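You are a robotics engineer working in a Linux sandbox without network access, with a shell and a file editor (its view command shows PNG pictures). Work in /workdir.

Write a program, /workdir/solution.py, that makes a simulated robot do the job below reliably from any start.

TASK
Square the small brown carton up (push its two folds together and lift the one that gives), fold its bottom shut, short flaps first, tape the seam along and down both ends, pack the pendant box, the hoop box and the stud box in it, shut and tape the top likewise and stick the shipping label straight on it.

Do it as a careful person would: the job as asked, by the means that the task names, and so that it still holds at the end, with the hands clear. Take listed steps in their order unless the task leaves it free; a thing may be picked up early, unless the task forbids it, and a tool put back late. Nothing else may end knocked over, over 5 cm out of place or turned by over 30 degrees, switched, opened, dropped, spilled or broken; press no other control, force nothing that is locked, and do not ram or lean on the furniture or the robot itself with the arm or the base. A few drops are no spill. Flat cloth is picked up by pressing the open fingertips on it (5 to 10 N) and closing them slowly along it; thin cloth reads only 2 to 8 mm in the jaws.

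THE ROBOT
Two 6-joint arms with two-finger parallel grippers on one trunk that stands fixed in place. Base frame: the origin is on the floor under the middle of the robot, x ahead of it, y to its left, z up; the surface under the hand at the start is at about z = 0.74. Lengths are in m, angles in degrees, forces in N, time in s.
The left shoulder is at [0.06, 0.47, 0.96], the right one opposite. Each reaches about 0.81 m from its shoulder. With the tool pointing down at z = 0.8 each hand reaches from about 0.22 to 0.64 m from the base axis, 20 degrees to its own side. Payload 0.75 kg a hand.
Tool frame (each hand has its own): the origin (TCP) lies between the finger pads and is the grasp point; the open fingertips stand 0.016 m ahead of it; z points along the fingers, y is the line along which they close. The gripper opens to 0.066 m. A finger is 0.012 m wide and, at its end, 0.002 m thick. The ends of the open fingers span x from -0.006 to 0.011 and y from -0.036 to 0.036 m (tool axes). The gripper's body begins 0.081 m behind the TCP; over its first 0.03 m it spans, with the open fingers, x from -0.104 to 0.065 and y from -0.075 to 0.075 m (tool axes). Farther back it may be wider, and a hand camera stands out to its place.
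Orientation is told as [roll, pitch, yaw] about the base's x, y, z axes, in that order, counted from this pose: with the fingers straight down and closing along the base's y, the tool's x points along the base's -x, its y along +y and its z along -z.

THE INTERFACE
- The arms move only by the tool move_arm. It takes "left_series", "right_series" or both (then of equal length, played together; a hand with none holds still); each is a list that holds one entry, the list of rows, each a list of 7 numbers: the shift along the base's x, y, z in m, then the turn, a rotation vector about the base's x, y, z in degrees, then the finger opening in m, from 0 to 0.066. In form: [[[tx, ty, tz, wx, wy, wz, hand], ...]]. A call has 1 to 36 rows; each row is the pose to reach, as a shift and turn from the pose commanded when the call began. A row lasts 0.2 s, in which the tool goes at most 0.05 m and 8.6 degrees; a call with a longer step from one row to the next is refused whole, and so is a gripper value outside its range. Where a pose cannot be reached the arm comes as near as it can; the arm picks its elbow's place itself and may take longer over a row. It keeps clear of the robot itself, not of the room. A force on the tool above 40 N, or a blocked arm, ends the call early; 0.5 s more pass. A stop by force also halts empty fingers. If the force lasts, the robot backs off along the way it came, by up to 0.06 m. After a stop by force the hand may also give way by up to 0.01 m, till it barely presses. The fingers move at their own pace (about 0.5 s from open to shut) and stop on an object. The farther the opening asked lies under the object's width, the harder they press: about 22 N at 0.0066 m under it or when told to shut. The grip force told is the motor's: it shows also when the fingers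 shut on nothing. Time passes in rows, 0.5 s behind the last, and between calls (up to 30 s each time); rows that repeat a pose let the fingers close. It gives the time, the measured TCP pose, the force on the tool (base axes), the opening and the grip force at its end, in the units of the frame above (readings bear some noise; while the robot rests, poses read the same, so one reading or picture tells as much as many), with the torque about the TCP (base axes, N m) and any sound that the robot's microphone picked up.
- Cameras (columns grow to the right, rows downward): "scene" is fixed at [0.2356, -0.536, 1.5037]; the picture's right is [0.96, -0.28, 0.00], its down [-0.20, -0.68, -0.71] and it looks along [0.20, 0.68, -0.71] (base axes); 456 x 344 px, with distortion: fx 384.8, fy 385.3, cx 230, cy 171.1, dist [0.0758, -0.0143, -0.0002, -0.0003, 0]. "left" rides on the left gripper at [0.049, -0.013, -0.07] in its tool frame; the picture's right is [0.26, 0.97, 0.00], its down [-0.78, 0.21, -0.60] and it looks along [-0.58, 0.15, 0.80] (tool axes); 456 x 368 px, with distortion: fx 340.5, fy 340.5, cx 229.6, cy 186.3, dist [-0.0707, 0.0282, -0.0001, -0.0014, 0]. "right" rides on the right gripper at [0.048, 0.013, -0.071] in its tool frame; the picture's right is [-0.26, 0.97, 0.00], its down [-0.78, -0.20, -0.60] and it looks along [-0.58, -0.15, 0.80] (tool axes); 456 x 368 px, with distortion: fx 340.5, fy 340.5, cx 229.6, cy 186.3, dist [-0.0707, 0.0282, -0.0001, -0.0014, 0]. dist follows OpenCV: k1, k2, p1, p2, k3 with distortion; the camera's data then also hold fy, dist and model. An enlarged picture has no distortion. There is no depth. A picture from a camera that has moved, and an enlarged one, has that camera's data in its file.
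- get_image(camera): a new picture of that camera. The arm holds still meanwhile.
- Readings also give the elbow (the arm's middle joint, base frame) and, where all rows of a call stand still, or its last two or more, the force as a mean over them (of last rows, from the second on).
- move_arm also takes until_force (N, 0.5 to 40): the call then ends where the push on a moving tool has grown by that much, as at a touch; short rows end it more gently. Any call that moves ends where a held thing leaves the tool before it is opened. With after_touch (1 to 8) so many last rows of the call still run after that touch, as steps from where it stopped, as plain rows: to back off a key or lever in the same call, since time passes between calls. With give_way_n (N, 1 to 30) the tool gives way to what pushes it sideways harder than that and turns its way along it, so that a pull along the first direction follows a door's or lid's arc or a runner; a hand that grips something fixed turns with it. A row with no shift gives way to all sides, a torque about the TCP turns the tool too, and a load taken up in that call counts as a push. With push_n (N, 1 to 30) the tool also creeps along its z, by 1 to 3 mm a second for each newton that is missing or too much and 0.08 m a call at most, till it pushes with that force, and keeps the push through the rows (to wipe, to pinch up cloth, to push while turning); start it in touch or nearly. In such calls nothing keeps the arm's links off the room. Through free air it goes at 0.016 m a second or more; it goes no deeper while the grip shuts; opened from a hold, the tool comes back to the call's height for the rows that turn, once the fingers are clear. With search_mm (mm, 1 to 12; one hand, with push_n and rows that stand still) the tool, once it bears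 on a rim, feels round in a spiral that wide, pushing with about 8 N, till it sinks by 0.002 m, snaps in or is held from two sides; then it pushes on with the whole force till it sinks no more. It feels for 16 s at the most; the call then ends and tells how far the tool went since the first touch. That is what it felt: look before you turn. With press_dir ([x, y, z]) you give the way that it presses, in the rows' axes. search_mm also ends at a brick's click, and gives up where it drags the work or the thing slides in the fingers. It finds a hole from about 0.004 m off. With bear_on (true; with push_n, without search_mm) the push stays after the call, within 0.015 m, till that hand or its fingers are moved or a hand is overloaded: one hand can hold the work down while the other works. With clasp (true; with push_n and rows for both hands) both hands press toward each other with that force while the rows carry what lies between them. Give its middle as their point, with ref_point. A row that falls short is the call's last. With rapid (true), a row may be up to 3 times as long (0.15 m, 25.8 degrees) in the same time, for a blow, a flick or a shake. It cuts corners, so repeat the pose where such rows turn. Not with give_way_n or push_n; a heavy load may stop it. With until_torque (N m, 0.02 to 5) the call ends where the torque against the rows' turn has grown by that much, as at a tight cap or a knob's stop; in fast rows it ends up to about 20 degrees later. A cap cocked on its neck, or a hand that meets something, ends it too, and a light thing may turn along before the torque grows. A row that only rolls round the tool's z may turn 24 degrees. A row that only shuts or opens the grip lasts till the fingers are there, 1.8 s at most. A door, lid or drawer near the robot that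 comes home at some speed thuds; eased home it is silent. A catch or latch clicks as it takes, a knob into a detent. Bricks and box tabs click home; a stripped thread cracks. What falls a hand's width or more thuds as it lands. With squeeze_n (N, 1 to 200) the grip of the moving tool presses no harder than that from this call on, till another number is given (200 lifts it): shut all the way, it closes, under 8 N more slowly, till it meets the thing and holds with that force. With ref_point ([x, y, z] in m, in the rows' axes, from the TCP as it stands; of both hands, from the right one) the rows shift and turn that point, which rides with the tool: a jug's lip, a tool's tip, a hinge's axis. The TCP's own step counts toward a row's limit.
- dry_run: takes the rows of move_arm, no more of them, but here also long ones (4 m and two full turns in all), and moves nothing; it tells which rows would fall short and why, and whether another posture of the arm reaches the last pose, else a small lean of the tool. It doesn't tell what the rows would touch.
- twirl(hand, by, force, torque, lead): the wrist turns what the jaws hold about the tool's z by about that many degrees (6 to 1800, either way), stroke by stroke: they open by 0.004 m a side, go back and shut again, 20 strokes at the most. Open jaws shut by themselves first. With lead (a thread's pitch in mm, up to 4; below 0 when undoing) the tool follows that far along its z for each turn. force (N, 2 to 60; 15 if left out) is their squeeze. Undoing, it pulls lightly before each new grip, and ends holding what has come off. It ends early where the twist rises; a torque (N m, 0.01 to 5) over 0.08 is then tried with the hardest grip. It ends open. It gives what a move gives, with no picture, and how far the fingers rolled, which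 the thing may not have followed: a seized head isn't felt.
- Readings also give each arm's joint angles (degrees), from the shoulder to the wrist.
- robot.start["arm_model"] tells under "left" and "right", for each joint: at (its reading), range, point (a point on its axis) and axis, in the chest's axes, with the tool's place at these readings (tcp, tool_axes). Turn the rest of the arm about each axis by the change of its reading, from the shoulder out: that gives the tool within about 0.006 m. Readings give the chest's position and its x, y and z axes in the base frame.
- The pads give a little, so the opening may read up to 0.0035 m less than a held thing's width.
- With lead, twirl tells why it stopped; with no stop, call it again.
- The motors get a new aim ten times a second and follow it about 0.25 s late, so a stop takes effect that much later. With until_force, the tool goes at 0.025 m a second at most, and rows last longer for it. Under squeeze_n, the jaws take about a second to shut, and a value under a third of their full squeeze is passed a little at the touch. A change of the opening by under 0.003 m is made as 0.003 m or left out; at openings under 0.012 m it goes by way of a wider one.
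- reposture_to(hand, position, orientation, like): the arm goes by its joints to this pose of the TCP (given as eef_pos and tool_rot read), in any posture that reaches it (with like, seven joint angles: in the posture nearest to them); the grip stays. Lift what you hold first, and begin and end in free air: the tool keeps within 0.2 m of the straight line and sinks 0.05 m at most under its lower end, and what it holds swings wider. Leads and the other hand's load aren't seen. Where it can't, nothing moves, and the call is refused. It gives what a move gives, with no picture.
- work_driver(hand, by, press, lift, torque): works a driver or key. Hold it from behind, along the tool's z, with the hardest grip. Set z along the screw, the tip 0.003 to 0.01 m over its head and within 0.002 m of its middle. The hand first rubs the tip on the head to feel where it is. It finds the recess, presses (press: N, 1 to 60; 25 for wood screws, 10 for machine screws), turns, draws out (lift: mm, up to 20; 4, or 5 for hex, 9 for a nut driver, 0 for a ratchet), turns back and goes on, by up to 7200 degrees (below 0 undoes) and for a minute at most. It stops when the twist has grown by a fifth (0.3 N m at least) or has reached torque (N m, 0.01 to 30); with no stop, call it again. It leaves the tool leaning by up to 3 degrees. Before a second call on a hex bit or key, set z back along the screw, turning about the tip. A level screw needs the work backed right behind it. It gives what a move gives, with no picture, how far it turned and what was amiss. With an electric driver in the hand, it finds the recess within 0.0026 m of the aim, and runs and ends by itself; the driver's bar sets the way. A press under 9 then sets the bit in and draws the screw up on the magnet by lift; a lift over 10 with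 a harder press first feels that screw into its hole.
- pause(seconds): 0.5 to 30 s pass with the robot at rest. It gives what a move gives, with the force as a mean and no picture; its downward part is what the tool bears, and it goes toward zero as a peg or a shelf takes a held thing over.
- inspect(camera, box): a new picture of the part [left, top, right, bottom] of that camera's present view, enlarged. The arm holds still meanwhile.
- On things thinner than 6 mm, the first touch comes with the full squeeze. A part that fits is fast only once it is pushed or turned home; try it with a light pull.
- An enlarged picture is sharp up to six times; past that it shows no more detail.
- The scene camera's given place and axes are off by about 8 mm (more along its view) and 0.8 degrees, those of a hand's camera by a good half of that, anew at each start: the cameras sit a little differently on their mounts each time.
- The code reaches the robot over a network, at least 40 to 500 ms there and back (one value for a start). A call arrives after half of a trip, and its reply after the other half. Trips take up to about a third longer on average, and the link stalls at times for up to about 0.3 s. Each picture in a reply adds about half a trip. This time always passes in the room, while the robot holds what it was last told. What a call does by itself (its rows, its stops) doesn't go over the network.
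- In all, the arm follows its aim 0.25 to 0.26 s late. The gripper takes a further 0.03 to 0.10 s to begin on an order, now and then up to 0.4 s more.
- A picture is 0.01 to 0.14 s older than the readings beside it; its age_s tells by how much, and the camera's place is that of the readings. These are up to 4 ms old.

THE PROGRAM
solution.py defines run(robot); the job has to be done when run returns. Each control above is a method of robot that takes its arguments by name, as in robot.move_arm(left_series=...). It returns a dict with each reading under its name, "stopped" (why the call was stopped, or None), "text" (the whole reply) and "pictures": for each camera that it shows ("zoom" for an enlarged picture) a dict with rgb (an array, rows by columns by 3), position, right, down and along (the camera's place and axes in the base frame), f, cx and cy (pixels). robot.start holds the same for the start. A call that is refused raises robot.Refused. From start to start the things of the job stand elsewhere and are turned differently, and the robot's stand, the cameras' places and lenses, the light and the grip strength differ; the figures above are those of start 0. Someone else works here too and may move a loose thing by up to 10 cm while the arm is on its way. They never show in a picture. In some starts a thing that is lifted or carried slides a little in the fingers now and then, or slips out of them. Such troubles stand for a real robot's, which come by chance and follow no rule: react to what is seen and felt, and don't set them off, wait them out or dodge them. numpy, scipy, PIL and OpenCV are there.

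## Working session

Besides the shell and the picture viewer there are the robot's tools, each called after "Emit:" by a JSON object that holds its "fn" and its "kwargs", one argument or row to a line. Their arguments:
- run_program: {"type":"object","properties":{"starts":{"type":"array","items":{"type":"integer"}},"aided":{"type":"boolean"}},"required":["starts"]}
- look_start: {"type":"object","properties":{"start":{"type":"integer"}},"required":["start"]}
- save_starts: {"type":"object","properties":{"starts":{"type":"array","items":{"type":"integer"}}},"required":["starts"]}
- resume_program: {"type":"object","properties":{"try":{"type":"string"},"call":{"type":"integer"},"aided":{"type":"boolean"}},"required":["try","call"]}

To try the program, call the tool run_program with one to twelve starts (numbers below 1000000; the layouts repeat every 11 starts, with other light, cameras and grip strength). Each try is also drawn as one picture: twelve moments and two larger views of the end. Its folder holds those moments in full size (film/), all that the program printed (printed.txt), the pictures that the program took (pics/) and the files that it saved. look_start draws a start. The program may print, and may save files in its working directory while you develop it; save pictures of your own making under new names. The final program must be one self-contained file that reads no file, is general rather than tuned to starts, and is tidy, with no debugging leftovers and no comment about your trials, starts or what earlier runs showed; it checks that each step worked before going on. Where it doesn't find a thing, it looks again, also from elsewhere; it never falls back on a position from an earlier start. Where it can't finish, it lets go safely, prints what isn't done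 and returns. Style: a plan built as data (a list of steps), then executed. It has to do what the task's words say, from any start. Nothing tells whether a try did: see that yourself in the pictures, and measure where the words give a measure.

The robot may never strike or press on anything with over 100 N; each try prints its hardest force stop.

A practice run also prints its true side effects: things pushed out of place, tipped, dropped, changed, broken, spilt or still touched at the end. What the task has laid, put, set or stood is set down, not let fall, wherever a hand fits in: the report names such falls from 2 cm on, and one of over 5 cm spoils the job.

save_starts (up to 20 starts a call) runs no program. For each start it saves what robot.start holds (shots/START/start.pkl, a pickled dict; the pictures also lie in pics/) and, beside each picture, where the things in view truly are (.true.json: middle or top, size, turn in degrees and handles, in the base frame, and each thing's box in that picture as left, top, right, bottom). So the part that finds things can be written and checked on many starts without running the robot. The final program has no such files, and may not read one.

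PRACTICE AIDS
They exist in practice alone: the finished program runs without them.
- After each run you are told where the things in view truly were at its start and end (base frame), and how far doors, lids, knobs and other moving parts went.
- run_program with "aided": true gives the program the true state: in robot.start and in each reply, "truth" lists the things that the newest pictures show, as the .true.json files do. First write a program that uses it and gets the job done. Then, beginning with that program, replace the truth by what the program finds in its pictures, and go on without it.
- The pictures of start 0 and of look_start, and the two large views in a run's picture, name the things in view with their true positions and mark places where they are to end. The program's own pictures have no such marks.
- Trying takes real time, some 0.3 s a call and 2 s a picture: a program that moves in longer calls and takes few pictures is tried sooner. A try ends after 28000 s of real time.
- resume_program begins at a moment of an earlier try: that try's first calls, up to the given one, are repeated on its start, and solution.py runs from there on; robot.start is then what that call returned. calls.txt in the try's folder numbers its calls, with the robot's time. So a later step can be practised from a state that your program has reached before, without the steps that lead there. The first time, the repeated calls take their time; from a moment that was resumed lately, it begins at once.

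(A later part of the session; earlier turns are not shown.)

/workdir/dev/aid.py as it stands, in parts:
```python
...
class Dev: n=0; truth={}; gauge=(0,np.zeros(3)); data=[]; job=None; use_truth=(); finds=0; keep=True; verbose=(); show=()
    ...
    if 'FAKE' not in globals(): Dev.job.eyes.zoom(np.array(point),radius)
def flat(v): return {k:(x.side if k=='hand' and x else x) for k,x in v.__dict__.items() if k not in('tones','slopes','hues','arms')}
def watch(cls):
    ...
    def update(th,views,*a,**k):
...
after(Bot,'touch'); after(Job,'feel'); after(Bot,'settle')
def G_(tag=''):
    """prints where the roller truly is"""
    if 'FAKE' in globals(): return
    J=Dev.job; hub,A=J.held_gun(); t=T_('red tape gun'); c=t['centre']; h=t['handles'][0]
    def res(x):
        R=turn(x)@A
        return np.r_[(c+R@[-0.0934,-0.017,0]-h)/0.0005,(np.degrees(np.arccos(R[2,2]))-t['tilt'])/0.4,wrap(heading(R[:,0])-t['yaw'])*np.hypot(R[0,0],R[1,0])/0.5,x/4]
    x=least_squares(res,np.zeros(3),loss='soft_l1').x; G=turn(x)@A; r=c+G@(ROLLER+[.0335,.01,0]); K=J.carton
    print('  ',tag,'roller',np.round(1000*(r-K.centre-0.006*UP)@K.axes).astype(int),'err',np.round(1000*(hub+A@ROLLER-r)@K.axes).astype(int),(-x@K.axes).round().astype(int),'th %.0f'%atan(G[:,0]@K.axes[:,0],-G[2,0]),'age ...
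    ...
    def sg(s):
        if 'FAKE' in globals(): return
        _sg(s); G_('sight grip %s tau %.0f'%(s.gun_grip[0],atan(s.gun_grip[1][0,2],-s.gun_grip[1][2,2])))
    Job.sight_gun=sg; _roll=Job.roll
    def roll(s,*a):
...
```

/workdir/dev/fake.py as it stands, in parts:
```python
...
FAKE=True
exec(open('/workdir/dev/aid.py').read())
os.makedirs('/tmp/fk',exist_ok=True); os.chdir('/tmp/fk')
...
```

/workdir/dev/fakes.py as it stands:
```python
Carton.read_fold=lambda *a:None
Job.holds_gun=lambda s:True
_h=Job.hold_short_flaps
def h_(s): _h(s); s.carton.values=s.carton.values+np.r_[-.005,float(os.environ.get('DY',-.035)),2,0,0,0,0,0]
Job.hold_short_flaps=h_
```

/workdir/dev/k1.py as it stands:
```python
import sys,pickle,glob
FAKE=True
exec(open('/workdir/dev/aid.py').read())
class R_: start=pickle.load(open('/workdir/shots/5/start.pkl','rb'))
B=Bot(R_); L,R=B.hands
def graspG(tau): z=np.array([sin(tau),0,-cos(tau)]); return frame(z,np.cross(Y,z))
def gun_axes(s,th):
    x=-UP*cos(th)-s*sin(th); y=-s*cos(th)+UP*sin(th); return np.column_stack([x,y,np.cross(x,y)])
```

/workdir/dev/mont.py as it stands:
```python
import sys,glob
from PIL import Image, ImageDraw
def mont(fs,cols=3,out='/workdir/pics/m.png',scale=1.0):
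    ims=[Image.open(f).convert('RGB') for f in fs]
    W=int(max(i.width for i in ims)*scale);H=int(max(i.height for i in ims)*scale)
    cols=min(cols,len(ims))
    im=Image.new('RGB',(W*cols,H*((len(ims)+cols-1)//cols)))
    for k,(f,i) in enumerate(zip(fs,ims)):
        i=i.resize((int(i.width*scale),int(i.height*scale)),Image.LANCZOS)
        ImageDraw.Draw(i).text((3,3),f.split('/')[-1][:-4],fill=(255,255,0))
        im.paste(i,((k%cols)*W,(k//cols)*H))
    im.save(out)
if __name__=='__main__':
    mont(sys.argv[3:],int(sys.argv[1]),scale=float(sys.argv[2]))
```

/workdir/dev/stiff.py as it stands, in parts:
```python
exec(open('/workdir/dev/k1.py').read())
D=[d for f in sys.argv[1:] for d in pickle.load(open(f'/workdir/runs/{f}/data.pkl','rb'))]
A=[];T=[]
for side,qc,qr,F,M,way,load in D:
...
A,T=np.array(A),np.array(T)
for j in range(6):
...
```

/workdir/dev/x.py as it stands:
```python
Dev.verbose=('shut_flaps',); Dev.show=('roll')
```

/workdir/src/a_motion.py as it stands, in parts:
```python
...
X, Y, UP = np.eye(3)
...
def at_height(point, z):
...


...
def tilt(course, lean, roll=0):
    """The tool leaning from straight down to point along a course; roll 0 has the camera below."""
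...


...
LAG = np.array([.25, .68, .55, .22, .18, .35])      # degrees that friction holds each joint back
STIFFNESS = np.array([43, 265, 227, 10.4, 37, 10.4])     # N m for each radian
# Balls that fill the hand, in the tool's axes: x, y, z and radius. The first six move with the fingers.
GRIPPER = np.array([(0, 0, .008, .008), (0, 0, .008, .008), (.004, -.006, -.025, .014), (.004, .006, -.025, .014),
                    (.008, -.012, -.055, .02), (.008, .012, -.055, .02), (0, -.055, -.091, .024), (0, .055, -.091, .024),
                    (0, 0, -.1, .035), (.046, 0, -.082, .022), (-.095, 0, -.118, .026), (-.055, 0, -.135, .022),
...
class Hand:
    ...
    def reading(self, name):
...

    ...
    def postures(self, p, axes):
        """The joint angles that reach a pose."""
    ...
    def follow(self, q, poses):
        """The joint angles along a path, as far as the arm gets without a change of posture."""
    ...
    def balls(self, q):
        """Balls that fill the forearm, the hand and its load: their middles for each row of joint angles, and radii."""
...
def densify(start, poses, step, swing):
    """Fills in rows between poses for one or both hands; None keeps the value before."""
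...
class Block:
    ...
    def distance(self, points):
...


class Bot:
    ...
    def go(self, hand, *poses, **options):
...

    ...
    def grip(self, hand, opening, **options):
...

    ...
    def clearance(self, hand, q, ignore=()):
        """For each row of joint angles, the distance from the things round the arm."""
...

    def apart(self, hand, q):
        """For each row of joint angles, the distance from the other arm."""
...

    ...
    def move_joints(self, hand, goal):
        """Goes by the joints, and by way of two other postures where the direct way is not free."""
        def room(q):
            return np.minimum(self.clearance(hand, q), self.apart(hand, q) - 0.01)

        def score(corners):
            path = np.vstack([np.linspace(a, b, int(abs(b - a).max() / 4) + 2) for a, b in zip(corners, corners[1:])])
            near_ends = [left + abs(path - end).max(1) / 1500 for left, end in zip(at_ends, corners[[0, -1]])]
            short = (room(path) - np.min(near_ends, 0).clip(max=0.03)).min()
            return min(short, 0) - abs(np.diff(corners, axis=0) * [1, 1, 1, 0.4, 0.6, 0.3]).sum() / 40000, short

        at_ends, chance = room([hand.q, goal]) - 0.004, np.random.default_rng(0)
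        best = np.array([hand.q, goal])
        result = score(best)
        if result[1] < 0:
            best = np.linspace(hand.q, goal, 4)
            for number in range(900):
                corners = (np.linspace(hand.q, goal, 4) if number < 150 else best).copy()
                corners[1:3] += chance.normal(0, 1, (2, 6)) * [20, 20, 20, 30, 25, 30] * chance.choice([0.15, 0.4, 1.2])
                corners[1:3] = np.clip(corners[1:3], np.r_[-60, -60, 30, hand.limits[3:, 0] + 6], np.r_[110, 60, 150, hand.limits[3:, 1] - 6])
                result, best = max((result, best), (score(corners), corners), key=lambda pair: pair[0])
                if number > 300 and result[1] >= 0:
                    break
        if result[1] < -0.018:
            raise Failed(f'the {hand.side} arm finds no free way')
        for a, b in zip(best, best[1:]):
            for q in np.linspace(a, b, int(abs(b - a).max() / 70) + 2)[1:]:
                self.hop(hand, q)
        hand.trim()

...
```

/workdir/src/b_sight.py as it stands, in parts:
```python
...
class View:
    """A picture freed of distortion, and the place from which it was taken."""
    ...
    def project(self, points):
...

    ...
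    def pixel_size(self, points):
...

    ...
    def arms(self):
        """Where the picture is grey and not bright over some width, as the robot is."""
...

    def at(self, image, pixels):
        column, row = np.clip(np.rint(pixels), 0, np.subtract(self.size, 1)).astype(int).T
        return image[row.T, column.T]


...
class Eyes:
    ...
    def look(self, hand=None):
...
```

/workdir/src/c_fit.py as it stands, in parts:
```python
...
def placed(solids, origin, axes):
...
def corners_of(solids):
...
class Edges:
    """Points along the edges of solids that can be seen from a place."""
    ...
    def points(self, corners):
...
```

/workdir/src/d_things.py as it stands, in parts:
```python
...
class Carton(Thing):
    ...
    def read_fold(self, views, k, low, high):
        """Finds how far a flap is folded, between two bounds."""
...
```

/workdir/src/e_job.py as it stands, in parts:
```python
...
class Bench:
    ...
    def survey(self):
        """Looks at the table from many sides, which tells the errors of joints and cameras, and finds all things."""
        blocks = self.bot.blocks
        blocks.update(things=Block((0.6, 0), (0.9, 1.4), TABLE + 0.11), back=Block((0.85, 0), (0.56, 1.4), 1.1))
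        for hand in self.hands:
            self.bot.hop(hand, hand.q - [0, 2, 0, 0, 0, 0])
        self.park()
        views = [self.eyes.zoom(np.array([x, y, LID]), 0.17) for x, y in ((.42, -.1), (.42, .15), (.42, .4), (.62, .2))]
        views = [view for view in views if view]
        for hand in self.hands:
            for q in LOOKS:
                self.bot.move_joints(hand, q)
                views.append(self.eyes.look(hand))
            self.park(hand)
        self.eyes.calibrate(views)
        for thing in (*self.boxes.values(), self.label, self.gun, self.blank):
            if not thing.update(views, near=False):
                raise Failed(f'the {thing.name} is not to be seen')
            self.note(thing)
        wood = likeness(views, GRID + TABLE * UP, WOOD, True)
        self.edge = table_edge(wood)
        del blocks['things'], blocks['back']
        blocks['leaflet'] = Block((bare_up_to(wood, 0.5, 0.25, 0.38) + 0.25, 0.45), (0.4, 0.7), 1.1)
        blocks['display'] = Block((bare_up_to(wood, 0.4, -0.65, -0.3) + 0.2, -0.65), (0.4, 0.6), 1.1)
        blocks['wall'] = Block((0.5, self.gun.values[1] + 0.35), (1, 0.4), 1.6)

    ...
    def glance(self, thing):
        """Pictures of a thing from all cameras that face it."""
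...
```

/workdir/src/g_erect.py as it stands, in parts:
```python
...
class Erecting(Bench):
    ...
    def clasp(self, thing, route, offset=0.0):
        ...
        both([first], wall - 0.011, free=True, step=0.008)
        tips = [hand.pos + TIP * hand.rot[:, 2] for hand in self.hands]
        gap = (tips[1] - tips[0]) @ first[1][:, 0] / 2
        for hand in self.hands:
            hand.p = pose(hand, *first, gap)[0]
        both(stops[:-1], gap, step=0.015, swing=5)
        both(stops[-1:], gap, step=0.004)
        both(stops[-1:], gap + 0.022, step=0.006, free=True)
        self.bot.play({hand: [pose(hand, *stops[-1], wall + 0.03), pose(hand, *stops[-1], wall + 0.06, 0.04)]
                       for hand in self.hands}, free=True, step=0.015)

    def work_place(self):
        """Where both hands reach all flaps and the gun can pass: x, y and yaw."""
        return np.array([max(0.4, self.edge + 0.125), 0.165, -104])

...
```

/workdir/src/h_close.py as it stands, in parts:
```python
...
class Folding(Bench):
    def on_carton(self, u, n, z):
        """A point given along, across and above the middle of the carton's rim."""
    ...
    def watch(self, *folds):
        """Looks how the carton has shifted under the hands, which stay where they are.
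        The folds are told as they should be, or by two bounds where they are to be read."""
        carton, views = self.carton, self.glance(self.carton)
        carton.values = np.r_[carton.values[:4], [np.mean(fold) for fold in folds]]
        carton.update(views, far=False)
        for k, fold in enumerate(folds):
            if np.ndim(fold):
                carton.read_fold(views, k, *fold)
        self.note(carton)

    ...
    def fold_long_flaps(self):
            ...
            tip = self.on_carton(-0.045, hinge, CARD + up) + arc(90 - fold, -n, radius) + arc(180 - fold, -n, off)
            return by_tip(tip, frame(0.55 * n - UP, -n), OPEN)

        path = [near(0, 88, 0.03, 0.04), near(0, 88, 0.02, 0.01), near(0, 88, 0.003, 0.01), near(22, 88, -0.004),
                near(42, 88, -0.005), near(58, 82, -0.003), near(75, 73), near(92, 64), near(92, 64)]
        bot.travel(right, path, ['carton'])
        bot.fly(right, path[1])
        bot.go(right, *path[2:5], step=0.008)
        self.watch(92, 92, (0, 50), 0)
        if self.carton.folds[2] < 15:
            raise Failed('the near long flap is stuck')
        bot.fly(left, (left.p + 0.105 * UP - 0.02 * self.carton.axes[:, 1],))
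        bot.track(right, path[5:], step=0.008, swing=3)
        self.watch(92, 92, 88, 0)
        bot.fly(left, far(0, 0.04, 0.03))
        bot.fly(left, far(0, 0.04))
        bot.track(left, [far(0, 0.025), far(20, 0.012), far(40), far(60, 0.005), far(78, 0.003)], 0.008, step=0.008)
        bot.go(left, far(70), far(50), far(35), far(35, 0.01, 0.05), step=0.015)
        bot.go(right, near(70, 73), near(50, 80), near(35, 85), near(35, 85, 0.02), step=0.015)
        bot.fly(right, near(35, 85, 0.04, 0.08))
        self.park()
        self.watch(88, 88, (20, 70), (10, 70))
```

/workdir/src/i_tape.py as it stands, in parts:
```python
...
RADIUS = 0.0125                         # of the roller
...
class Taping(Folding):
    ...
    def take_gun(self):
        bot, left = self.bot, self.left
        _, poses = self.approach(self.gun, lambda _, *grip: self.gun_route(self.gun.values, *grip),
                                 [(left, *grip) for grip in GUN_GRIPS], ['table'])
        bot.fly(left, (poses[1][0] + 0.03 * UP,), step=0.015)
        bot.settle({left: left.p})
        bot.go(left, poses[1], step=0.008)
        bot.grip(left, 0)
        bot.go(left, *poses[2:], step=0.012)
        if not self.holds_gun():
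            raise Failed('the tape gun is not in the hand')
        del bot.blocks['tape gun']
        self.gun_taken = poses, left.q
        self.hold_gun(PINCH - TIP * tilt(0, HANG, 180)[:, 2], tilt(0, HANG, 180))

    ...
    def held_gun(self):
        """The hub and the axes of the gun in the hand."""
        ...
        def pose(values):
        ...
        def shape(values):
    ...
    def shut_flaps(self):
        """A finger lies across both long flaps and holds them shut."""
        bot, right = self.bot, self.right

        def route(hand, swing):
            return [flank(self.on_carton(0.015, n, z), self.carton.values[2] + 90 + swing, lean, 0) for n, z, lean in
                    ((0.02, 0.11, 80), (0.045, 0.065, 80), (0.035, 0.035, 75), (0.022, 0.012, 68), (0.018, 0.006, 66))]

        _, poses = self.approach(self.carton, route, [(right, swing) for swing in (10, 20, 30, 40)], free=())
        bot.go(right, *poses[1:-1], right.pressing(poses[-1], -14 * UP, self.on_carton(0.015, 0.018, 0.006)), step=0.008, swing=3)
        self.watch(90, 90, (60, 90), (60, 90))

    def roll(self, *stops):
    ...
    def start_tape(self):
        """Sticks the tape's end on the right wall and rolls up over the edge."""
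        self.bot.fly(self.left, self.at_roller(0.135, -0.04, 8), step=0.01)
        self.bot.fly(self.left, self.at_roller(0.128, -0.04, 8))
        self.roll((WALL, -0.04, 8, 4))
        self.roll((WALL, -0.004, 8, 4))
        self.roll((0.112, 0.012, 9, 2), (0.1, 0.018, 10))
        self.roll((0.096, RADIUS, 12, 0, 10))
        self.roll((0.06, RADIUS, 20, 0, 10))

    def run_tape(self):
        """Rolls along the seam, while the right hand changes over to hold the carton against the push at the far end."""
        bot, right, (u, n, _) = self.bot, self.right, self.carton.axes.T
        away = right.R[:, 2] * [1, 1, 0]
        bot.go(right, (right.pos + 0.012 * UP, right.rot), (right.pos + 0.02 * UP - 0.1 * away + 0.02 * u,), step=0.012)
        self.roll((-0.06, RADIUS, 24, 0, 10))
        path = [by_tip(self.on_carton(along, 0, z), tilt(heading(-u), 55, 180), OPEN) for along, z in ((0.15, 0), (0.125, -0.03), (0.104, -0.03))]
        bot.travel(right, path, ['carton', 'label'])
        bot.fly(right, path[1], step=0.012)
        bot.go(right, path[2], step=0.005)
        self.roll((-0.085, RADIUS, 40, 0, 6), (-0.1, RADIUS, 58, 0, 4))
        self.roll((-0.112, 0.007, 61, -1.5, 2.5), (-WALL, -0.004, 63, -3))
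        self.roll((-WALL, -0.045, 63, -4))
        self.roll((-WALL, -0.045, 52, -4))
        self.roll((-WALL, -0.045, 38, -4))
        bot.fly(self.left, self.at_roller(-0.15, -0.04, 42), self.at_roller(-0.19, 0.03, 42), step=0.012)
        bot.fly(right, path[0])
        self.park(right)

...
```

```bash
cd /workdir; python3 - <<'E'
p='/workdir/src/a_motion.py'; s=open(p).read()
s=s.replace("(0, -.055, -.091, .024), (0, .055, -.091, .024)","(0, -.057, -.095, .02), (0, .057, -.095, .02)")
open(p,'w').write(s)
p='/workdir/src/g_erect.py'; s=open(p).read()
s=s.replace("0.125), 0.165, -104]","0.125), 0.145, -104]")
s=s.replace("[pose(hand, *stops[-1], wall + 0.03), pose(hand, *stops[-1], wall + 0.06, 0.04)]","[pose(hand, *stops[-1], wall + 0.03, 0.005), pose(hand, *stops[-1], wall + 0.05, 0.04)]")
open(p,'w').write(s)
p='/workdir/src/i_tape.py'; s=open(p).read()
s=s.replace("self.on_carton(0.015, n, z)","self.on_carton(0, n, z)").replace("self.on_carton(0.015, 0.018, 0.006)","self.on_carton(0, 0.018, 0.006)").replace("(10, 20, 30, 40)","range(0, 41, 5)")
s=s.replace("""        self.roll((0.096, RADIUS, 12, 0, 10))
        self.roll((0.06, RADIUS, 20, 0, 10))
""","""        self.roll((0.096, RADIUS, 12, 0, 10))
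        self.roll((0.085, RADIUS, 14, 0, 10))
""")
s=s.replace("(right.pos + 0.02 * UP - 0.1 * away + 0.02 * u,), step=0.012)","(right.pos + 0.03 * UP - 0.08 * n,), step=0.012)").replace("        away = right.R[:, 2] * [1, 1, 0]\n","")
open(p,'w').write(s)
E
sed -i 's/-.035/-.04/' dev/fakes.py; DY=-.045 python3 dev/fake.py 5 10 2; DY=-.02 python3 dev/fake.py 5 2;  DY=-.06 python3 dev/fake.py 5 2
```

```text
-- 5 edge 0.180 tip [ 0.468 -0.05 ] leaflet 0.62 display 0.44
   start_tape {'roll:96 arms 17-7': -4}
   calls 257 rows 771 pics 65 12s
-- 10 edge 0.200 tip [ 0.527 -0.006] leaflet 0.62 display 0.44
STOP ('clear_boxes',) Failed('no hand gets at the hoop box') f_boxes.py:64 f_boxes.py:43 e_job.py:126
   calls 54 rows 0 pics 25 3s
-- 2 edge 0.290 tip [ 0.574 -0.08 ] leaflet 0.62 display 0.53
   stand_up {'both:97 l tape gun': 1, 'clasp:119 l tape gun': -4}
   start_tape {'roll:96 arms 17-7': -3}
   calls 266 rows 783 pics 65 12s
-- 5 edge 0.180 tip [ 0.468 -0.05 ] leaflet 0.62 display 0.44
   start_tape {'roll:96 arms 17-7': -11}
   run_tape {'run_tape:111 arms 15-7': 1}
   calls 254 rows 771 pics 65 11s
-- 2 edge 0.290 tip [ 0.574 -0.08 ] leaflet 0.62 display 0.53
   stand_up {'both:97 l tape gun': 1, 'clasp:119 l tape gun': -4}
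   start_tape {'roll:96 arms 17-7': -10}
   run_tape {'run_tape:111 arms 15-7': 1}
   calls 265 rows 783 pics 66 11s
-- 5 edge 0.180 tip [ 0.468 -0.05 ] leaflet 0.62 display 0.44
   start_tape {'roll:96 arms 17-7': 4}
   calls 256 rows 771 pics 65 12s
-- 2 edge 0.290 tip [ 0.574 -0.08 ] leaflet 0.62 display 0.53
   stand_up {'both:97 l tape gun': 1, 'clasp:119 l tape gun': -4}
   start_tape {'roll:96 arms 17-7': 5}
   calls 266 rows 782 pics 65 12s
```

```bash
cd /workdir; cat > /tmp/a.py <<'E'
exec(open('/workdir/dev/k1.py').read())
c=np.array([.242,-.111,.772]); yaw=-96
for lean in (0,15,28):
  for roll in (0,180):
    for way in (0,180):
      for end in (90,-90):
        axes=tilt(yaw+way,lean,roll); low=.791
        P=[(c+.08*UP+.04*axes[:,0],axes,OPEN),(c,axes),(at_height(c,low),axes),(np.array([.29,-.3,low]),tilt(end,lean,roll)),(np.array([.29,-.6,low]),tilt(end,lean,roll))]
        dense=densify([(*P[0][:2],0)],[P],0.03,8)[0]
        for q in R.postures(*P[0][:2]):
            path=np.array(R.follow(q,dense))
            if len(path)==len(dense):
                m,r=R.balls(path); d=B.blocks['stand'].distance(m)-r
                print(lean,roll,way,end,d.min().round(3),np.unravel_index(d.argmin(),d.shape),len(path),min((path - R.limits[:, 0]).min(0)[3:].min(), (R.limits[:, 1] - path).min(0)[3:].min()).round())
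E
python3 /tmp/a.py
```

```text
0 0 0 -90 0.0 (np.int64(3), np.int64(4)) 22 12.0
0 0 180 90 -0.002 (np.int64(3), np.int64(5)) 22 54.0
0 0 180 -90 -0.002 (np.int64(3), np.int64(5)) 37 47.0
0 180 0 90 -0.002 (np.int64(3), np.int64(5)) 37 47.0
0 180 0 -90 -0.002 (np.int64(3), np.int64(5)) 22 54.0
0 180 180 90 0.0 (np.int64(3), np.int64(4)) 22 12.0
15 0 0 -90 0.002 (np.int64(4), np.int64(4)) 22 9.0
15 0 180 90 -0.004 (np.int64(2), np.int64(5)) 22 31.0
15 0 180 90 -0.004 (np.int64(2), np.int64(5)) 22 6.0
15 0 180 -90 -0.004 (np.int64(2), np.int64(5)) 37 28.0
15 180 0 90 -0.001 (np.int64(3), np.int64(5)) 38 53.0
15 180 0 -90 -0.001 (np.int64(3), np.int64(5)) 23 53.0
15 180 180 90 -0.001 (np.int64(5), np.int64(4)) 23 20.0
15 180 180 90 -0.001 (np.int64(5), np.int64(4)) 23 1.0
28 0 0 -90 0.003 (np.int64(4), np.int64(4)) 22 7.0
28 0 0 -90 0.003 (np.int64(4), np.int64(4)) 22 0.0
28 0 180 90 -0.005 (np.int64(2), np.int64(5)) 22 21.0
28 0 180 90 -0.005 (np.int64(2), np.int64(5)) 22 17.0
28 180 0 90 0.0 (np.int64(3), np.int64(5)) 38 37.0
28 180 0 -90 0.0 (np.int64(3), np.int64(5)) 23 37.0
28 180 0 -90 0.0 (np.int64(3), np.int64(5)) 23 1.0
28 180 180 90 -0.003 (np.int64(4), np.int64(4)) 23 38.0
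28 180 180 90 -0.003 (np.int64(4), np.int64(4)) 23 17.0
```

Emit:
{"fn": "resume_program", "kwargs": {
  "try": "077_start16",
  "call": 331,
  "aided": true
}}

```text
start 16: the program ran to its end; ended at 611 s after 119 calls; force stops 0; side effects: none; picture: runs/079_start16/film.png
truly, at the start (base frame, m): pendant box middle [0.284, -0.09, 0.757], turned -120.0 degrees; small brown carton inside top [0.28, 0.275, 0.818], turned -90.0 degrees; hoop box middle [0.411, -0.108, 0.757], turned -144.0 degrees; stud box middle [0.503, 0.13, 0.757], turned 129.0 degrees; shipping label middle [0.513, -0.05, 0.815], turned -90.0 degrees; small brown carton left top flap middle [0.4, 0.3, 0.748], turned to 0.0 degrees (shut 90.0, open 0.0); small brown carton front top flap middle [0.404, 0.275, 0.742], turned to 0.0 degrees (shut 90.0, open 0.0); small brown carton left wall middle [0.32, 0.3, 0.748], turned to 2.0 degrees (shut 90.0, open 0.0); small brown carton left bottom flap middle [0.24, 0.3, 0.748], turned to 0.0 degrees (shut 90.0, open 0.0); small brown carton back top flap middle [0.404, 0.125, 0.751], turned to 0.0 degrees (shut 90.0, open 0.0); red tape gun middle [0.354, 0.504, 0.769], turned 10.0 degrees; small brown carton back wall middle [0.32, 0.125, 0.751], turned to 178.0 degrees (shut 90.0, open 0.0); small brown carton right top flap middle [0.4, 0.1, 0.744], turned to -0.0 degrees (shut 90.0, open 0.0); small brown carton right wall middle [0.32, 0.1, 0.744], turned to 2.0 degrees (shut 90.0, open 0.0); small brown carton back bottom flap middle [0.236, 0.125, 0.751], turned to 0.0 degrees (shut 90.0, open 0.0); leaflet middle [0.689, 0.28, 0.873], turned -90.0 degrees
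truly, at the end (base frame, m): small brown carton middle [0.44, 0.262, 0.861], turned -90.0 degrees; pendant box middle [0.296, -0.595, 0.757], turned -89.0 degrees; hoop box middle [0.297, -0.488, 0.757], turned -89.0 degrees; stud box middle [0.297, -0.378, 0.757], turned 92.0 degrees; shipping label middle [0.513, -0.05, 0.815], turned -90.0 degrees; red tape gun middle [0.365, 0.506, 0.769], turned 18.0 degrees; small brown carton front bottom flap middle [0.469, 0.262, 0.931], turned to 51.1 degrees (shut 90.0, open 0.0); small brown carton left bottom flap middle [0.516, 0.325, 0.905], turned to 87.0 degrees (shut 90.0, open 0.0); hook bar middle [0.447, -0.52, 0.748], turned -90.0 degrees; small brown carton front top flap middle [0.439, 0.262, 0.778], turned to -1.3 degrees (shut 90.0, open 0.0); small brown carton back bottom flap middle [0.564, 0.262, 0.931], turned to 51.1 degrees (shut 90.0, open 0.0); copper fan pendant middle [0.527, -0.315, 0.77], turned -90.0 degrees; small brown carton right bottom flap middle [0.516, 0.198, 0.905], turned to 87.0 degrees (shut 90.0, open 0.0); rack foot middle [0.555, -0.52, 0.859], turned -90.0 degrees; black fan pendant middle [0.563, -0.315, 0.77], turned -90.0 degrees; small brown carton back wall middle [0.593, 0.262, 0.861], turned to 90.1 degrees (shut 90.0, open 0.0)
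truly, parts that move: small brown carton left top flap turns from 90 (shut) to 0 (open) degrees: 0 at the start, 0 to 0 on the way, 0 at the end; small brown carton front top flap turns from 90 (shut) to 0 (open) degrees: 0 at the start, -1.3 to 0.8 on the way, -1.3 at the end; small brown carton left wall turns from 90 (shut) to 0 (open) degrees: 2 at the start, 2 to 89.9 on the way, 89.9 at the end; small brown carton left bottom flap turns from 90 (shut) to 0 (open) degrees: 0 at the start, 0 to 90 on the way, 87 at the end; small brown carton back top flap turns from 90 (shut) to 0 (open) degrees: 0 at the start, -2.3 to 0.9 on the way, 0.9 at the end; small brown carton back wall turns from 90 (shut) to 0 (open) degrees: 178 at the start, 90.1 to 178 on the way, 90.1 at the end; small brown carton right top flap turns from 90 (shut) to 0 (open) degrees: -0 at the start, -0 to -0 on the way, -0 at the end; small brown carton right wall turns from 90 (shut) to 0 (open) degrees: 2 at the start, 2 to 89.9 on the way, 89.9 at the end
:88 rB:88
 369 shut_f:92 r [0.386 0.101 0.918] lag [15  9 67] F [ 0 -8 23] w 0.0000 | c [0.388 0.099 0.861] yaw -101 phi 90 bB:90 fB:88 lB:90 rB:90
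  f29 carton sr q0.33 [0.386 0.1  ] [-100, 90, 90, 90, 75, 75] err [-2, 1, 1, 0, 0, 0, -13, -15] 1s
  fold 2: 72 true 88
  fold 3: 82 true 90
== 11 ('shut_flaps',) done: call 373 t 521
   378 [ 0.116 -0.04   8.     4.   ] F [-7.  9. -7.] roller [104 -90  15] err [-17 110 -44] [40  5 -1] th 6 age 0
  c [0.388 0.099 0.861] yaw -101 phi 90 bB:90 fB:88 lB:90 rB:90
   382 [ 0.116 -0.004  8.     4.   ] F [ -7.  15. -12.] roller [ 97 -69  36] err [-15  91 -30] [32  5  0] th 4 age 0
  c [0.388 0.099 0.861] yaw -101 phi 90 bB:90 fB:88 rB:90
   386 [ 0.1    0.018 10.   ] F [  6. -16.   1.] roller [100 -73  41] err [  4  70 -21] [24  0  6] th 10 age 0
  c [0.388 0.099 0.861] yaw -101 phi 90 bB:90 fB:88 lB:90 rB:90
   390 [ 0.096  0.012 12.     0.    10.   ] F [  7. -15.   2.] roller [ 95 -97  16] err [  6  65 -27] [23 -1  4] th 12 age 0
  c [0.388 0.099 0.861] yaw -101 phi 90 bB:90 fB:88 lB:90 rB:90
   394 [ 0.085  0.012 14.     0.    10.   ] F [  5. -16.   0.] roller [ 93 -97  15] err [  6  60 -24] [21  0  4] th 14 age 0
  c [0.388 0.099 0.861] yaw -101 phi 90 bB:90 fB:88 rB:90
== 12 ('start_tape',) done: call 396 t 538
   400 [-0.06   0.012 24.     0.    10.   ] F [  3. -20.  -7.] roller [ -6 -80  15] err [-38  44 -24] [17 11 -8] th 34 age 0
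  c [0.398 0.168 0.861] yaw -68 phi 90 bB:52 fB:52 lB:87 rB:87
   411 [-0.1    0.012 58.     0.     4.   ] F [ 1. -1.  1.] roller [-132  -22  -22] err [ 5 10  5] [ 4 -3  2] th 44 age 0
  c [0.503 0.246 0.861] yaw -83 phi 90 bB:51 fB:51 lB:87 rB:87
   415 [-0.116 -0.004 63.    -3.   ] F [ 1. -0.  1.] roller [-107  -18   -3] err [ 1 11  4] [ 2 -2  3] th 64 age 0
  c [0.503 0.246 0.861] yaw -83 phi 90 bB:51 fB:51 lB:87 rB:87
   419 [-0.116 -0.045 63.    -4.   ] F [-0.  1.  1.] roller [-103  -21  -41] err [ 1 11  4] [ 2 -2  4] th 65 age 0
  c [0.514 0.256 0.861] yaw -89 phi 90 bB:51 fB:51 lB:87 rB:87
   423 [-0.116 -0.045 52.    -4.   ] F [  0.   1. -10.] roller [-97 -14 -34] err [ 2 10  5] [ 3 -2  3] th 56 age 0
  c [0.514 0.256 0.861] yaw -89 phi 90 bB:51 fB:51 lB:87 rB:87
   427 [-0.116 -0.045 38.    -4.   ] F [  1.   1. -10.] roller [-87 -15 -25] err [ 4 11  4] [ 3 -2  3] th 46 age 0
  c [0.514 0.256 0.861] yaw -89 phi 90 bB:51 fB:51 lB:87 rB:87
== 13 ('run_tape',) done: call 435 t 592
  f30 tape g sl q0.75 [0.398 0.524] [17] err [2, 1, 0] 1s
== 14 ('lay_gun',) done: call 446 t 610
```

```bash
cd /workdir; head -14 runs/079_start16/printed.txt | cut -c1-200; ls runs/079_start16/pics | grep png | tr '\n' ' '; python3 dev/mont.py 3 0.9 $(ls runs/079_start16/pics/*zoom.png | sed -n 2,7p)
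```

```text
resumed 077_start16/mark_08_45 0.06
  f27 tape g s q0.74 [0.39  0.517] [10] err [2, 0, 1] 0s
== 9 ('take_gun',) done: call 346 t 479
   sight grip [-0.082 -0.026 -0.003] tau 49 roller [ 129 -117   49] err [ 14 108 -51] [40 -2  5] th 9 age 0
== 10 ('raise_gun',) done: call 359 t 498
  f28 carton sr q0.37 [0.392 0.101] [-101, 89, 88, 87, 55, 34] err [2, 1, 0, 1, 0, 0, 3, 0] 2s
 367 approa:124 r [0.398 0.097 1.011] lag [  1   0 -11] F [-1 -7 -4] w 0.0000 | c [0.39  0.1   0.861] yaw -101 phi 88 bB:34 fB:52 lB:88 rB:88
 369 shut_f:92 r [0.386 0.101 0.918] lag [15  9 67] F [ 0 -8 23] w 0.0000 | c [0.388 0.099 0.861] yaw -101 phi 90 bB:90 fB:88 lB:90 rB:90
  f29 carton sr q0.33 [0.386 0.1  ] [-100, 90, 90, 90, 75, 75] err [-2, 1, 1, 0, 0, 0, -13, -15] 1s
  fold 2: 72 true 88
  fold 3: 82 true 90
== 11 ('shut_flaps',) done: call 373 t 521
   378 [ 0.116 -0.04   8.     4.   ] F [-7.  9. -7.] roller [104 -90  15] err [-17 110 -44] [40  5 -1] th 6 age 0
  c [0.388 0.099 0.861] yaw -101 phi 90 bB:90 fB:88 lB:90 rB:90
380_scene.png 385_zoom.png 410_zoom.png 411_left.png 418_zoom.png 419_right.png 422_scene.png 424_scene.png 425_zoom.png 426_right.png 431_zoom.png 432_left.png 433_scene.png 435_zoom.png 436_left.png 437_scene.png 439_zoom.png 440_left.png 441_scene.png 443_zoom.png 444_left.png 445_scene.png 447_zoom.png 448_left.png 449_scene.png 453_zoom.png 454_left.png 455_scene.png 464_zoom.png 465_left.png 466_scene.png 468_zoom.png 469_left.png 470_scene.png 472_zoom.png 473_left.png 474_scene.png 476_zoom.png 477_left.png 478_scene.png 480_zoom.png 481_left.png 482_scene.png 498_zoom.png 499_left.png 
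```

View /workdir/pics/m.png

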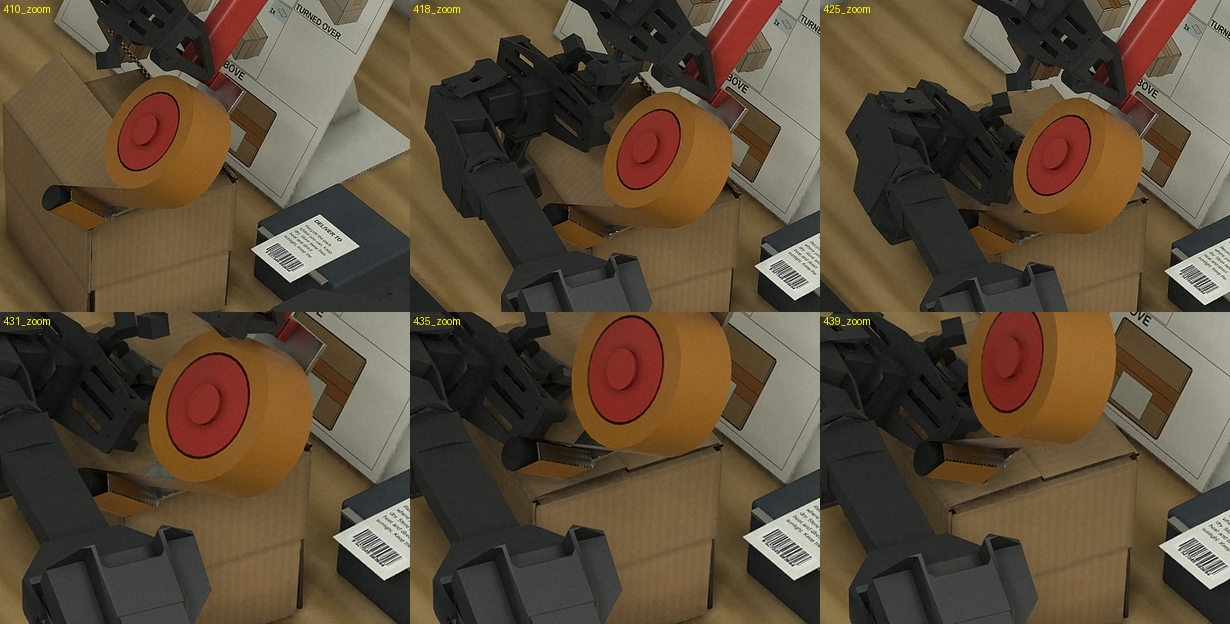

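```bash
cd /workdir; cat >> dev/stiff.py <<'E'
for i in np.argsort(-abs(A).max(1))[:10]: print(D[i][0],A[i].round(1),T[i].round(2),(T[i]/np.radians(A[i])).round())
E
python3 dev/stiff.py 079_start16 077_start16 | grep -v "^  *\[(("
```

```text
0 Nm/deg 1.124 off 0.12 rms 0.814
1 Nm/deg 2.416 off 2.32 rms 1.799
2 Nm/deg 2.213 off 1.21 rms 1.505
3 Nm/deg 0.726 off 0.09 rms 0.542
4 Nm/deg -0.643 off 0.25 rms 1.170
5 Nm/deg 0.186 off -0.03 rms 0.136
right [ 0.3  2.2  1.2  4.7 -0.1 -0.1] [ 2.5  14.76  7.24  4.47 -1.08  0.09] [412. 381. 337.  55. 474. -63.]
left [-3.4 -2.6 -1.1 -1.9  0.  -1.8] [-4.98 -4.44  0.53 -2.34  2.31 -0.9 ] [  83.  100.  -28.   72. 4534.   29.]
left [-0.2 -2.7 -0.8 -0.6 -0.3  0.5] [-2.04 -2.89  1.1  -0.27  2.53  0.1 ] [ 524.   62.  -78.   26. -544.   12.]
left [-1.  -2.6 -0.3 -0.7 -0.2 -0.3] [-2.55 -1.91  2.63 -0.47  3.17 -0.11] [ 141.   42. -597.   40. -816.   22.]
left [-0.4 -2.5 -0.5 -0.4 -0.5 -0. ] [-2.12 -1.97  2.19 -0.13  3.15  0.01] [ 273.   44. -237.   19. -387.  -28.]
left [-0.2 -2.4 -0.9 -0.1 -0.2  0.4] [-1.22 -1.5   2.61  0.28  2.89  0.17] [ 330.   36. -170. -135. -753.   27.]
right [-0.3 -2.4  2.3 -0.2 -0.8  1.1] [-1.08  0.93  0.98  0.17  1.09 -0.02] [248. -22.  25. -42. -78.  -1.]
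left [ 0.1 -2.3 -0.6 -0.1 -0.1 -0.3] [ 0.62 -1.79 -1.17  0.15 -0.07 -0.08] [ 422.   44.  114. -146.   30.   16.]
right [ 0.3 -2.3 -0.7 -0.1 -0.1 -0.5] [-0.29 -2.81 -1.37 -0.55 -0.62 -0.04] [-55.  71. 107. 221. 700.   5.]
right [ 0.1 -1.1 -2.2 -0.3  0.5 -0.7] [ 1.54 -2.11 -1.62 -0.71 -1.25 -0.07] [ 822.  113.   42.  122. -149.    6.]
```

```bash
cd /workdir; python3 - <<'E'
p='/workdir/src/a_motion.py'; s=open(p).read()
s=s.replace("[43, 265, 227, 10.4, 37, 10.4])   ","[55, 300, 265, 48, 48, 10])")
s=s.replace("(.008, -.012, -.055, .02), (.008, .012, -.055, .02)","(.008, -.007, -.052, .015), (.008, .007, -.052, .015)").replace("(.004, -.006, -.025, .014), (.004, .006, -.025, .014)","(.004, -.002, -.022, .012), (.004, .002, -.022, .012)")
s=s.replace('''        def room(q):
            return np.minimum(self.clearance(hand, q), self.apart(hand, q) - 0.01)
''','''        def room(q):
            middles = hand.balls(q)[0]
            hanging = middles[:, 13, 2] - middles[:, 12, 2] + 0.015 if len(hand.load) else 1
            return np.minimum(np.minimum(self.clearance(hand, q), self.apart(hand, q) - 0.01), hanging)
''')
s=s.replace('''        """Goes by the joints, and by way of two other postures where the direct way is not free."""''','''        """Goes by the joints, and by way of two other postures where the direct way is not free.
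        A hand with a load keeps pointing downward."""''')
open(p,'w').write(s)
p='/workdir/src/i_tape.py'; s=open(p).read()
s=s.replace('''        bot.grip(left, 0)
        bot.go(left, *poses[2:], step=0.012)
''','''        bot.grip(left, 0, squeeze_n=12)
        bot.go(left, *poses[2:], step=0.012)
        bot.grip(left, 0, squeeze_n=200)
''')
open(p,'w').write(s)
p='/workdir/dev/aid.py'; s=open(p).read()
s=s.replace("    Job.sight_gun=sg;","""    _tg=Job.take_gun
    def tg(s):
        _tg(s)
        if 'FAKE' not in globals(): s.eyes.look(s.left); G_('taken, grip %.0f'%s.left.reading('grip_force'))
    Job.take_gun=tg; Job.sight_gun=sg;""")
open(p,'w').write(s)
E
echo "Dev.verbose=('shut_flaps',); Dev.show=('roll',); UNTIL=11" > dev/x.py; python3 dev/fake.py 5 10
```

```text
-- 5 edge 0.180 tip [ 0.468 -0.05 ] leaflet 0.62 display 0.44
   calls 222 rows 599 pics 63 10s
-- 10 edge 0.200 tip [ 0.527 -0.006] leaflet 0.62 display 0.44
   calls 225 rows 616 pics 61 12s
```

Emit:
{"fn": "resume_program", "kwargs": {
  "try": "077_start16",
  "call": 331,
  "aided": true
}}

```text
start 16: the program ran to its end; ended at 513 s after 38 calls; force stops 0; side effects: order carton back bottom is still touched; order carton front bottom is still touched; tape gun is still touched; picture: runs/080_start16/film.png
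truly, at the start (base frame, m): pendant box middle [0.284, -0.09, 0.757], turned -120.0 degrees; small brown carton inside top [0.28, 0.275, 0.818], turned -90.0 degrees; hoop box middle [0.411, -0.108, 0.757], turned -144.0 degrees; stud box middle [0.503, 0.13, 0.757], turned 129.0 degrees; shipping label middle [0.513, -0.05, 0.815], turned -90.0 degrees; small brown carton left top flap middle [0.4, 0.3, 0.748], turned to 0.0 degrees (shut 90.0, open 0.0); small brown carton front top flap middle [0.404, 0.275, 0.742], turned to 0.0 degrees (shut 90.0, open 0.0); small brown carton left wall middle [0.32, 0.3, 0.748], turned to 2.0 degrees (shut 90.0, open 0.0); small brown carton left bottom flap middle [0.24, 0.3, 0.748], turned to 0.0 degrees (shut 90.0, open 0.0); small brown carton back top flap middle [0.404, 0.125, 0.751], turned to 0.0 degrees (shut 90.0, open 0.0); red tape gun middle [0.354, 0.504, 0.769], turned 10.0 degrees; small brown carton back wall middle [0.32, 0.125, 0.751], turned to 178.0 degrees (shut 90.0, open 0.0); small brown carton right top flap middle [0.4, 0.1, 0.744], turned to -0.0 degrees (shut 90.0, open 0.0); small brown carton right wall middle [0.32, 0.1, 0.744], turned to 2.0 degrees (shut 90.0, open 0.0); small brown carton back bottom flap middle [0.236, 0.125, 0.751], turned to 0.0 degrees (shut 90.0, open 0.0); leaflet middle [0.689, 0.28, 0.873], turned -90.0 degrees
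truly, at the end (base frame, m): small brown carton middle [0.32, 0.115, 0.861], turned -100.0 degrees; pendant box middle [0.296, -0.595, 0.757], turned -89.0 degrees; small brown carton inside top [0.396, 0.101, 0.901], turned -100.0 degrees; hoop box middle [0.297, -0.488, 0.757], turned -89.0 degrees; stud box middle [0.297, -0.378, 0.757], turned 92.0 degrees; shipping label middle [0.513, -0.05, 0.815], turned -90.0 degrees; small brown carton front bottom flap middle [0.358, 0.108, 0.907], turned to 89.5 degrees (shut 90.0, open 0.0); small brown carton back bottom flap middle [0.434, 0.094, 0.907], turned to 90.3 degrees (shut 90.0, open 0.0); small brown carton right bottom flap middle [0.385, 0.038, 0.903], turned to 90.0 degrees (shut 90.0, open 0.0); red tape gun middle [0.368, -0.059, 1.055], turned -78.0 degrees; small brown carton back wall middle [0.471, 0.087, 0.861], turned to 90.3 degrees (shut 90.0, open 0.0); small brown carton right wall middle [0.378, 0.001, 0.861], turned to 89.7 degrees (shut 90.0, open 0.0); small brown carton back top flap middle [0.471, 0.087, 0.778], turned to 0.6 degrees (shut 90.0, open 0.0); small brown carton right top flap middle [0.378, 0.001, 0.781], turned to -0.0 degrees (shut 90.0, open 0.0); label feeder middle [0.551, -0.05, 0.777], turned -90.0 degrees; leaflet middle [0.689, 0.28, 0.873], turned -90.0 degrees
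truly, parts that move: small brown carton left top flap turns from 90 (shut) to 0 (open) degrees: 0 at the start, 0 to 0 on the way, 0 at the end; small brown carton front top flap turns from 90 (shut) to 0 (open) degrees: 0 at the start, 0 to 0.8 on the way, 0.8 at the end; small brown carton left wall turns from 90 (shut) to 0 (open) degrees: 2 at the start, 2 to 89.7 on the way, 89.7 at the end; small brown carton left bottom flap turns from 90 (shut) to 0 (open) degrees: 0 at the start, 0 to 90 on the way, 90 at the end; small brown carton back top flap turns from 90 (shut) to 0 (open) degrees: 0 at the start, 0 to 0.9 on the way, 0.6 at the end; small brown carton back wall turns from 90 (shut) to 0 (open) degrees: 178 at the start, 90.3 to 178 on the way, 90.3 at the end; small brown carton right top flap turns from 90 (shut) to 0 (open) degrees: -0 at the start, -0 to -0 on the way, -0 at the end; small brown carton right wall turns from 90 (shut) to 0 (open) degrees: 2 at the start, 2 to 89.7 on the way, 89.7 at the end
resumed 077_start16/mark_08_45 0.06
  f27 tape g s q0.74 [0.39  0.517] [10] err [2, 0, 1] 0s
   taken, grip 21 roller [-412   33 -115] err [-8 16  5] [ 4  3 -1] th -26 age 0
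== 9 ('take_gun',) done: call 348 t 481
   sight grip [-0.076 -0.027 -0.001] tau 52 roller [132  12  -1] err [-1 -7 -2] [-2  0 -2] th 8 age 0
== 10 ('raise_gun',) done: call 356 t 494
  f28 carton sr q0.50 [0.392 0.099] [-101, 89, 90, 89, 52, 34] err [2, 0, 0, 1, 2, 1, 0, 0] 1s
 364 approa:124 r [0.398 0.095 1.012] lag [  1   0 -10] F [ -2 -10  -3] w 0.0000 | c [0.39  0.1   0.861] yaw -101 phi 88 bB:34 fB:52 lB:88 rB:88
 366 shut_f:93 r [0.39  0.1   0.917] lag [-2  8 30] F [ -2 -10  11] w 0.0000 | c [0.394 0.098 0.861] yaw -101 phi 90 bB:90 fB:90 lB:90 rB:90
  f29 carton s q0.35 [0.382 0.082] [-107, 89, 90, 90, 76, 74] err [-12, -16, -6, -1, 0, 0, -14, -16] 0s
  fold 2: 78 true 90
  fold 3: 75 true 90
== 11 ('shut_flaps',) done: call 369 t 513
```

```bash
cd /workdir; cat dev/finds.py; python3 - <<'E'
p='/workdir/dev/aid.py'; s=open(p).read()
s=s.replace("        _sg(s); G_(","        Dev.views=[]; _sg(s); draw(Dev.views,placed(GUN,*s.held_gun()),'gun'); G_(")
s=s.replace("def G_(tag=''):","""_pl=View.place
def pl(v,e):
    if not any(v is w for w in Dev.views): Dev.views=Dev.views[-3:]+[v]
    return _pl(v,e)
View.place=pl; Dev.views=[]
def draw(views,solids,name):
    out=[]
    for v in views:
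        im=cv2.resize(v.rgb,None,fx=1.5,fy=1.5,interpolation=cv2.INTER_CUBIC)
        for p in v.project(Edges(solids,v.eye,0.003).points(corners_of(solids))): cv2.circle(im,tuple(((p+.5)*1.5-.5).clip(-999,9999).round().astype(int)),1,(0,255,255),-1)
        out.append(cv2.copyMakeBorder(im,0,560-im.shape[0],0,0,0))
    cv2.imwrite(f'{name}_{Dev.n}.png',np.hstack(out)[...,::-1]); pickle.dump([flat(v) for v in views],open(f'{name}_{Dev.n}.pkl','wb'))
def G_(tag=''):""")
open(p,'w').write(s)
p='/workdir/src/h_close.py'; s=open(p).read()
s=s.replace('''        The folds are told as they should be, or by two bounds where they are to be read."""
        carton, views = self.carton, self.glance(self.carton)
        carton.values = np.r_[carton.values[:4], [np.mean(fold) for fold in folds]]
        carton.update(views, far=False)
        for k, fold in enumerate(folds):
            if np.ndim(fold):
                carton.read_fold(views, k, *fold)
''','''        The folds are told as they should be, followed by two bounds where they are to be read."""
        carton, views = self.carton, self.glance(self.carton)
        carton.values = np.r_[carton.values[:4], [np.ravel(fold)[0] for fold in folds]]
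        carton.update(views, far=False)
        for k, fold in enumerate(folds):
            if np.ndim(fold):
                carton.read_fold(views, k, *fold[1:])
''').replace("(0, 50), 0)","(30, 0, 50), 0)").replace("(20, 70), (10, 70)","(50, 20, 70), (36, 10, 70)")
open(p,'w').write(s)
p='/workdir/src/i_tape.py'; s=open(p).read()
s=s.replace("(60, 90), (60, 90)","(90, 60, 90), (90, 60, 90)")
open(p,'w').write(s)
p='/workdir/src/e_job.py'; s=open(p).read()
s=s.replace('''                views.append(self.eyes.look(hand))
        return [view for view in views if view]
''','''                views.append(self.eyes.look(hand))
        views = [view for view in views if view]
        for view, hand in itertools.product(views, self.hands):
            middles, radii = hand.balls(hand.q_read + hand.offset)
            view.cover(middles[0, len(GRIPPER):-6], radii[len(GRIPPER):-6])
        return views
''')
open(p,'w').write(s)
p='/workdir/src/b_sight.py'; s=open(p).read()
s=s.replace('''    def at(self, image, pixels):''','''    def cover(self, middles, radii):
        """Counts balls as part of the arms."""
        for middle, radius in zip(middles, radii):
            if (middle - self.eye) @ self.axes[:, 2] > radius:
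                centre, size = self.project(middle).astype(int).tolist(), int(radius / self.pixel_size(middle))
                self.arms = cv2.circle(self.arms.astype(np.uint8), centre, size, 1, -1) > 0

    def at(self, image, pixels):''')
open(p,'w').write(s)
p='/workdir/dev/aid.py'; s=open(p).read()
s=s.replace("('tones','slopes','hues','arms')","('tones','slopes','hues')")
open(p,'w').write(s)
E
echo "Dev.verbose=('shut_flaps',); Dev.show=('roll',)" > dev/x.py; python3 dev/fake.py 5
```

```text
"""finds.py run/number ... : redoes a find and draws it"""
FAKE=True
exec(open('/workdir/dev/aid.py').read())
class R_: pass
r=R_(); r.start=pickle.load(open('/workdir/shots/7/start.pkl','rb')); B=Bot(r)
def load(spec):
    run,n=spec.split('/'); d=pickle.load(open(glob.glob(f'/workdir/runs/{run}/find_{int(n):03d}.pkl' if '_' in run else f'/workdir/runs/{run}_*/find_{int(n):03d}.pkl')[0],'rb'))
    th=object.__new__(globals()[d['cls']]); th.__dict__.update(d['before']); V=[]; d['cls']=='Box' and setattr(th,'hue',BOX_HUES[th.name])
    for f in d['views']: v=object.__new__(View); v.__dict__.update(f); v.hand=v.hand and getattr(B,v.hand); V.append(v)
    return th,V,d['true']
def draw(v,solids,masked=True,scale=1.0):
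    im=cv2.resize(v.rgb,None,fx=scale,fy=scale,interpolation=cv2.INTER_CUBIC)
    if masked: im[cv2.resize(v.arms.astype(np.uint8),None,fx=scale,fy=scale)>0,2]=130
    e,px,ac,off,pl=trace(v,solids,0.0015,masked)
    for p,s in zip(px,pl): cv2.circle(im,tuple(int(round(16*k)) for k in (p+.5)*scale-.5),20,(0,255,0) if s>.5 else (255,0,255),-1,cv2.LINE_AA,4)
    return im
def sheet(ims,cols):
    H=max(i.shape[0] for i in ims); W=max(i.shape[1] for i in ims); cols=min(cols,len(ims)); out=np.zeros((H*-(-len(ims)//cols),W*cols,3),np.uint8)
    for k,i in enumerate(ims): out[k//cols*H:k//cols*H+i.shape[0],k%cols*W:k%cols*W+i.shape[1]]=i
    cv2.imwrite('/workdir/pics/m.png',out[...,::-1])
if __name__=='__main__':
    ims=[]
    for spec in sys.argv[1:]:
        th,V,tv=load(spec); t=time.time(); ok=th.update(V); tv=None if tv is None else np.where(np.isnan(tv),th.values,tv)
        print(spec,th.name,ok,'q%.2f'%th.quality,th.values,*(() if tv is None else ('err',np.round(np.r_[(th.values-tv)[:2]*1000,wrap((th.values-tv)[2:])]),'true scores',[round(float(th.score([v],tv)),2) for v in V])),'%.1fs'%(time.time()-t))
        ims+=[draw(v,th.shape(th.values),True) for v in V]
    sheet(ims[:12],4)
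-- 5 edge 0.180 tip [ 0.468 -0.05 ] leaflet 0.62 display 0.44
   calls 254 rows 761 pics 65 14s
```

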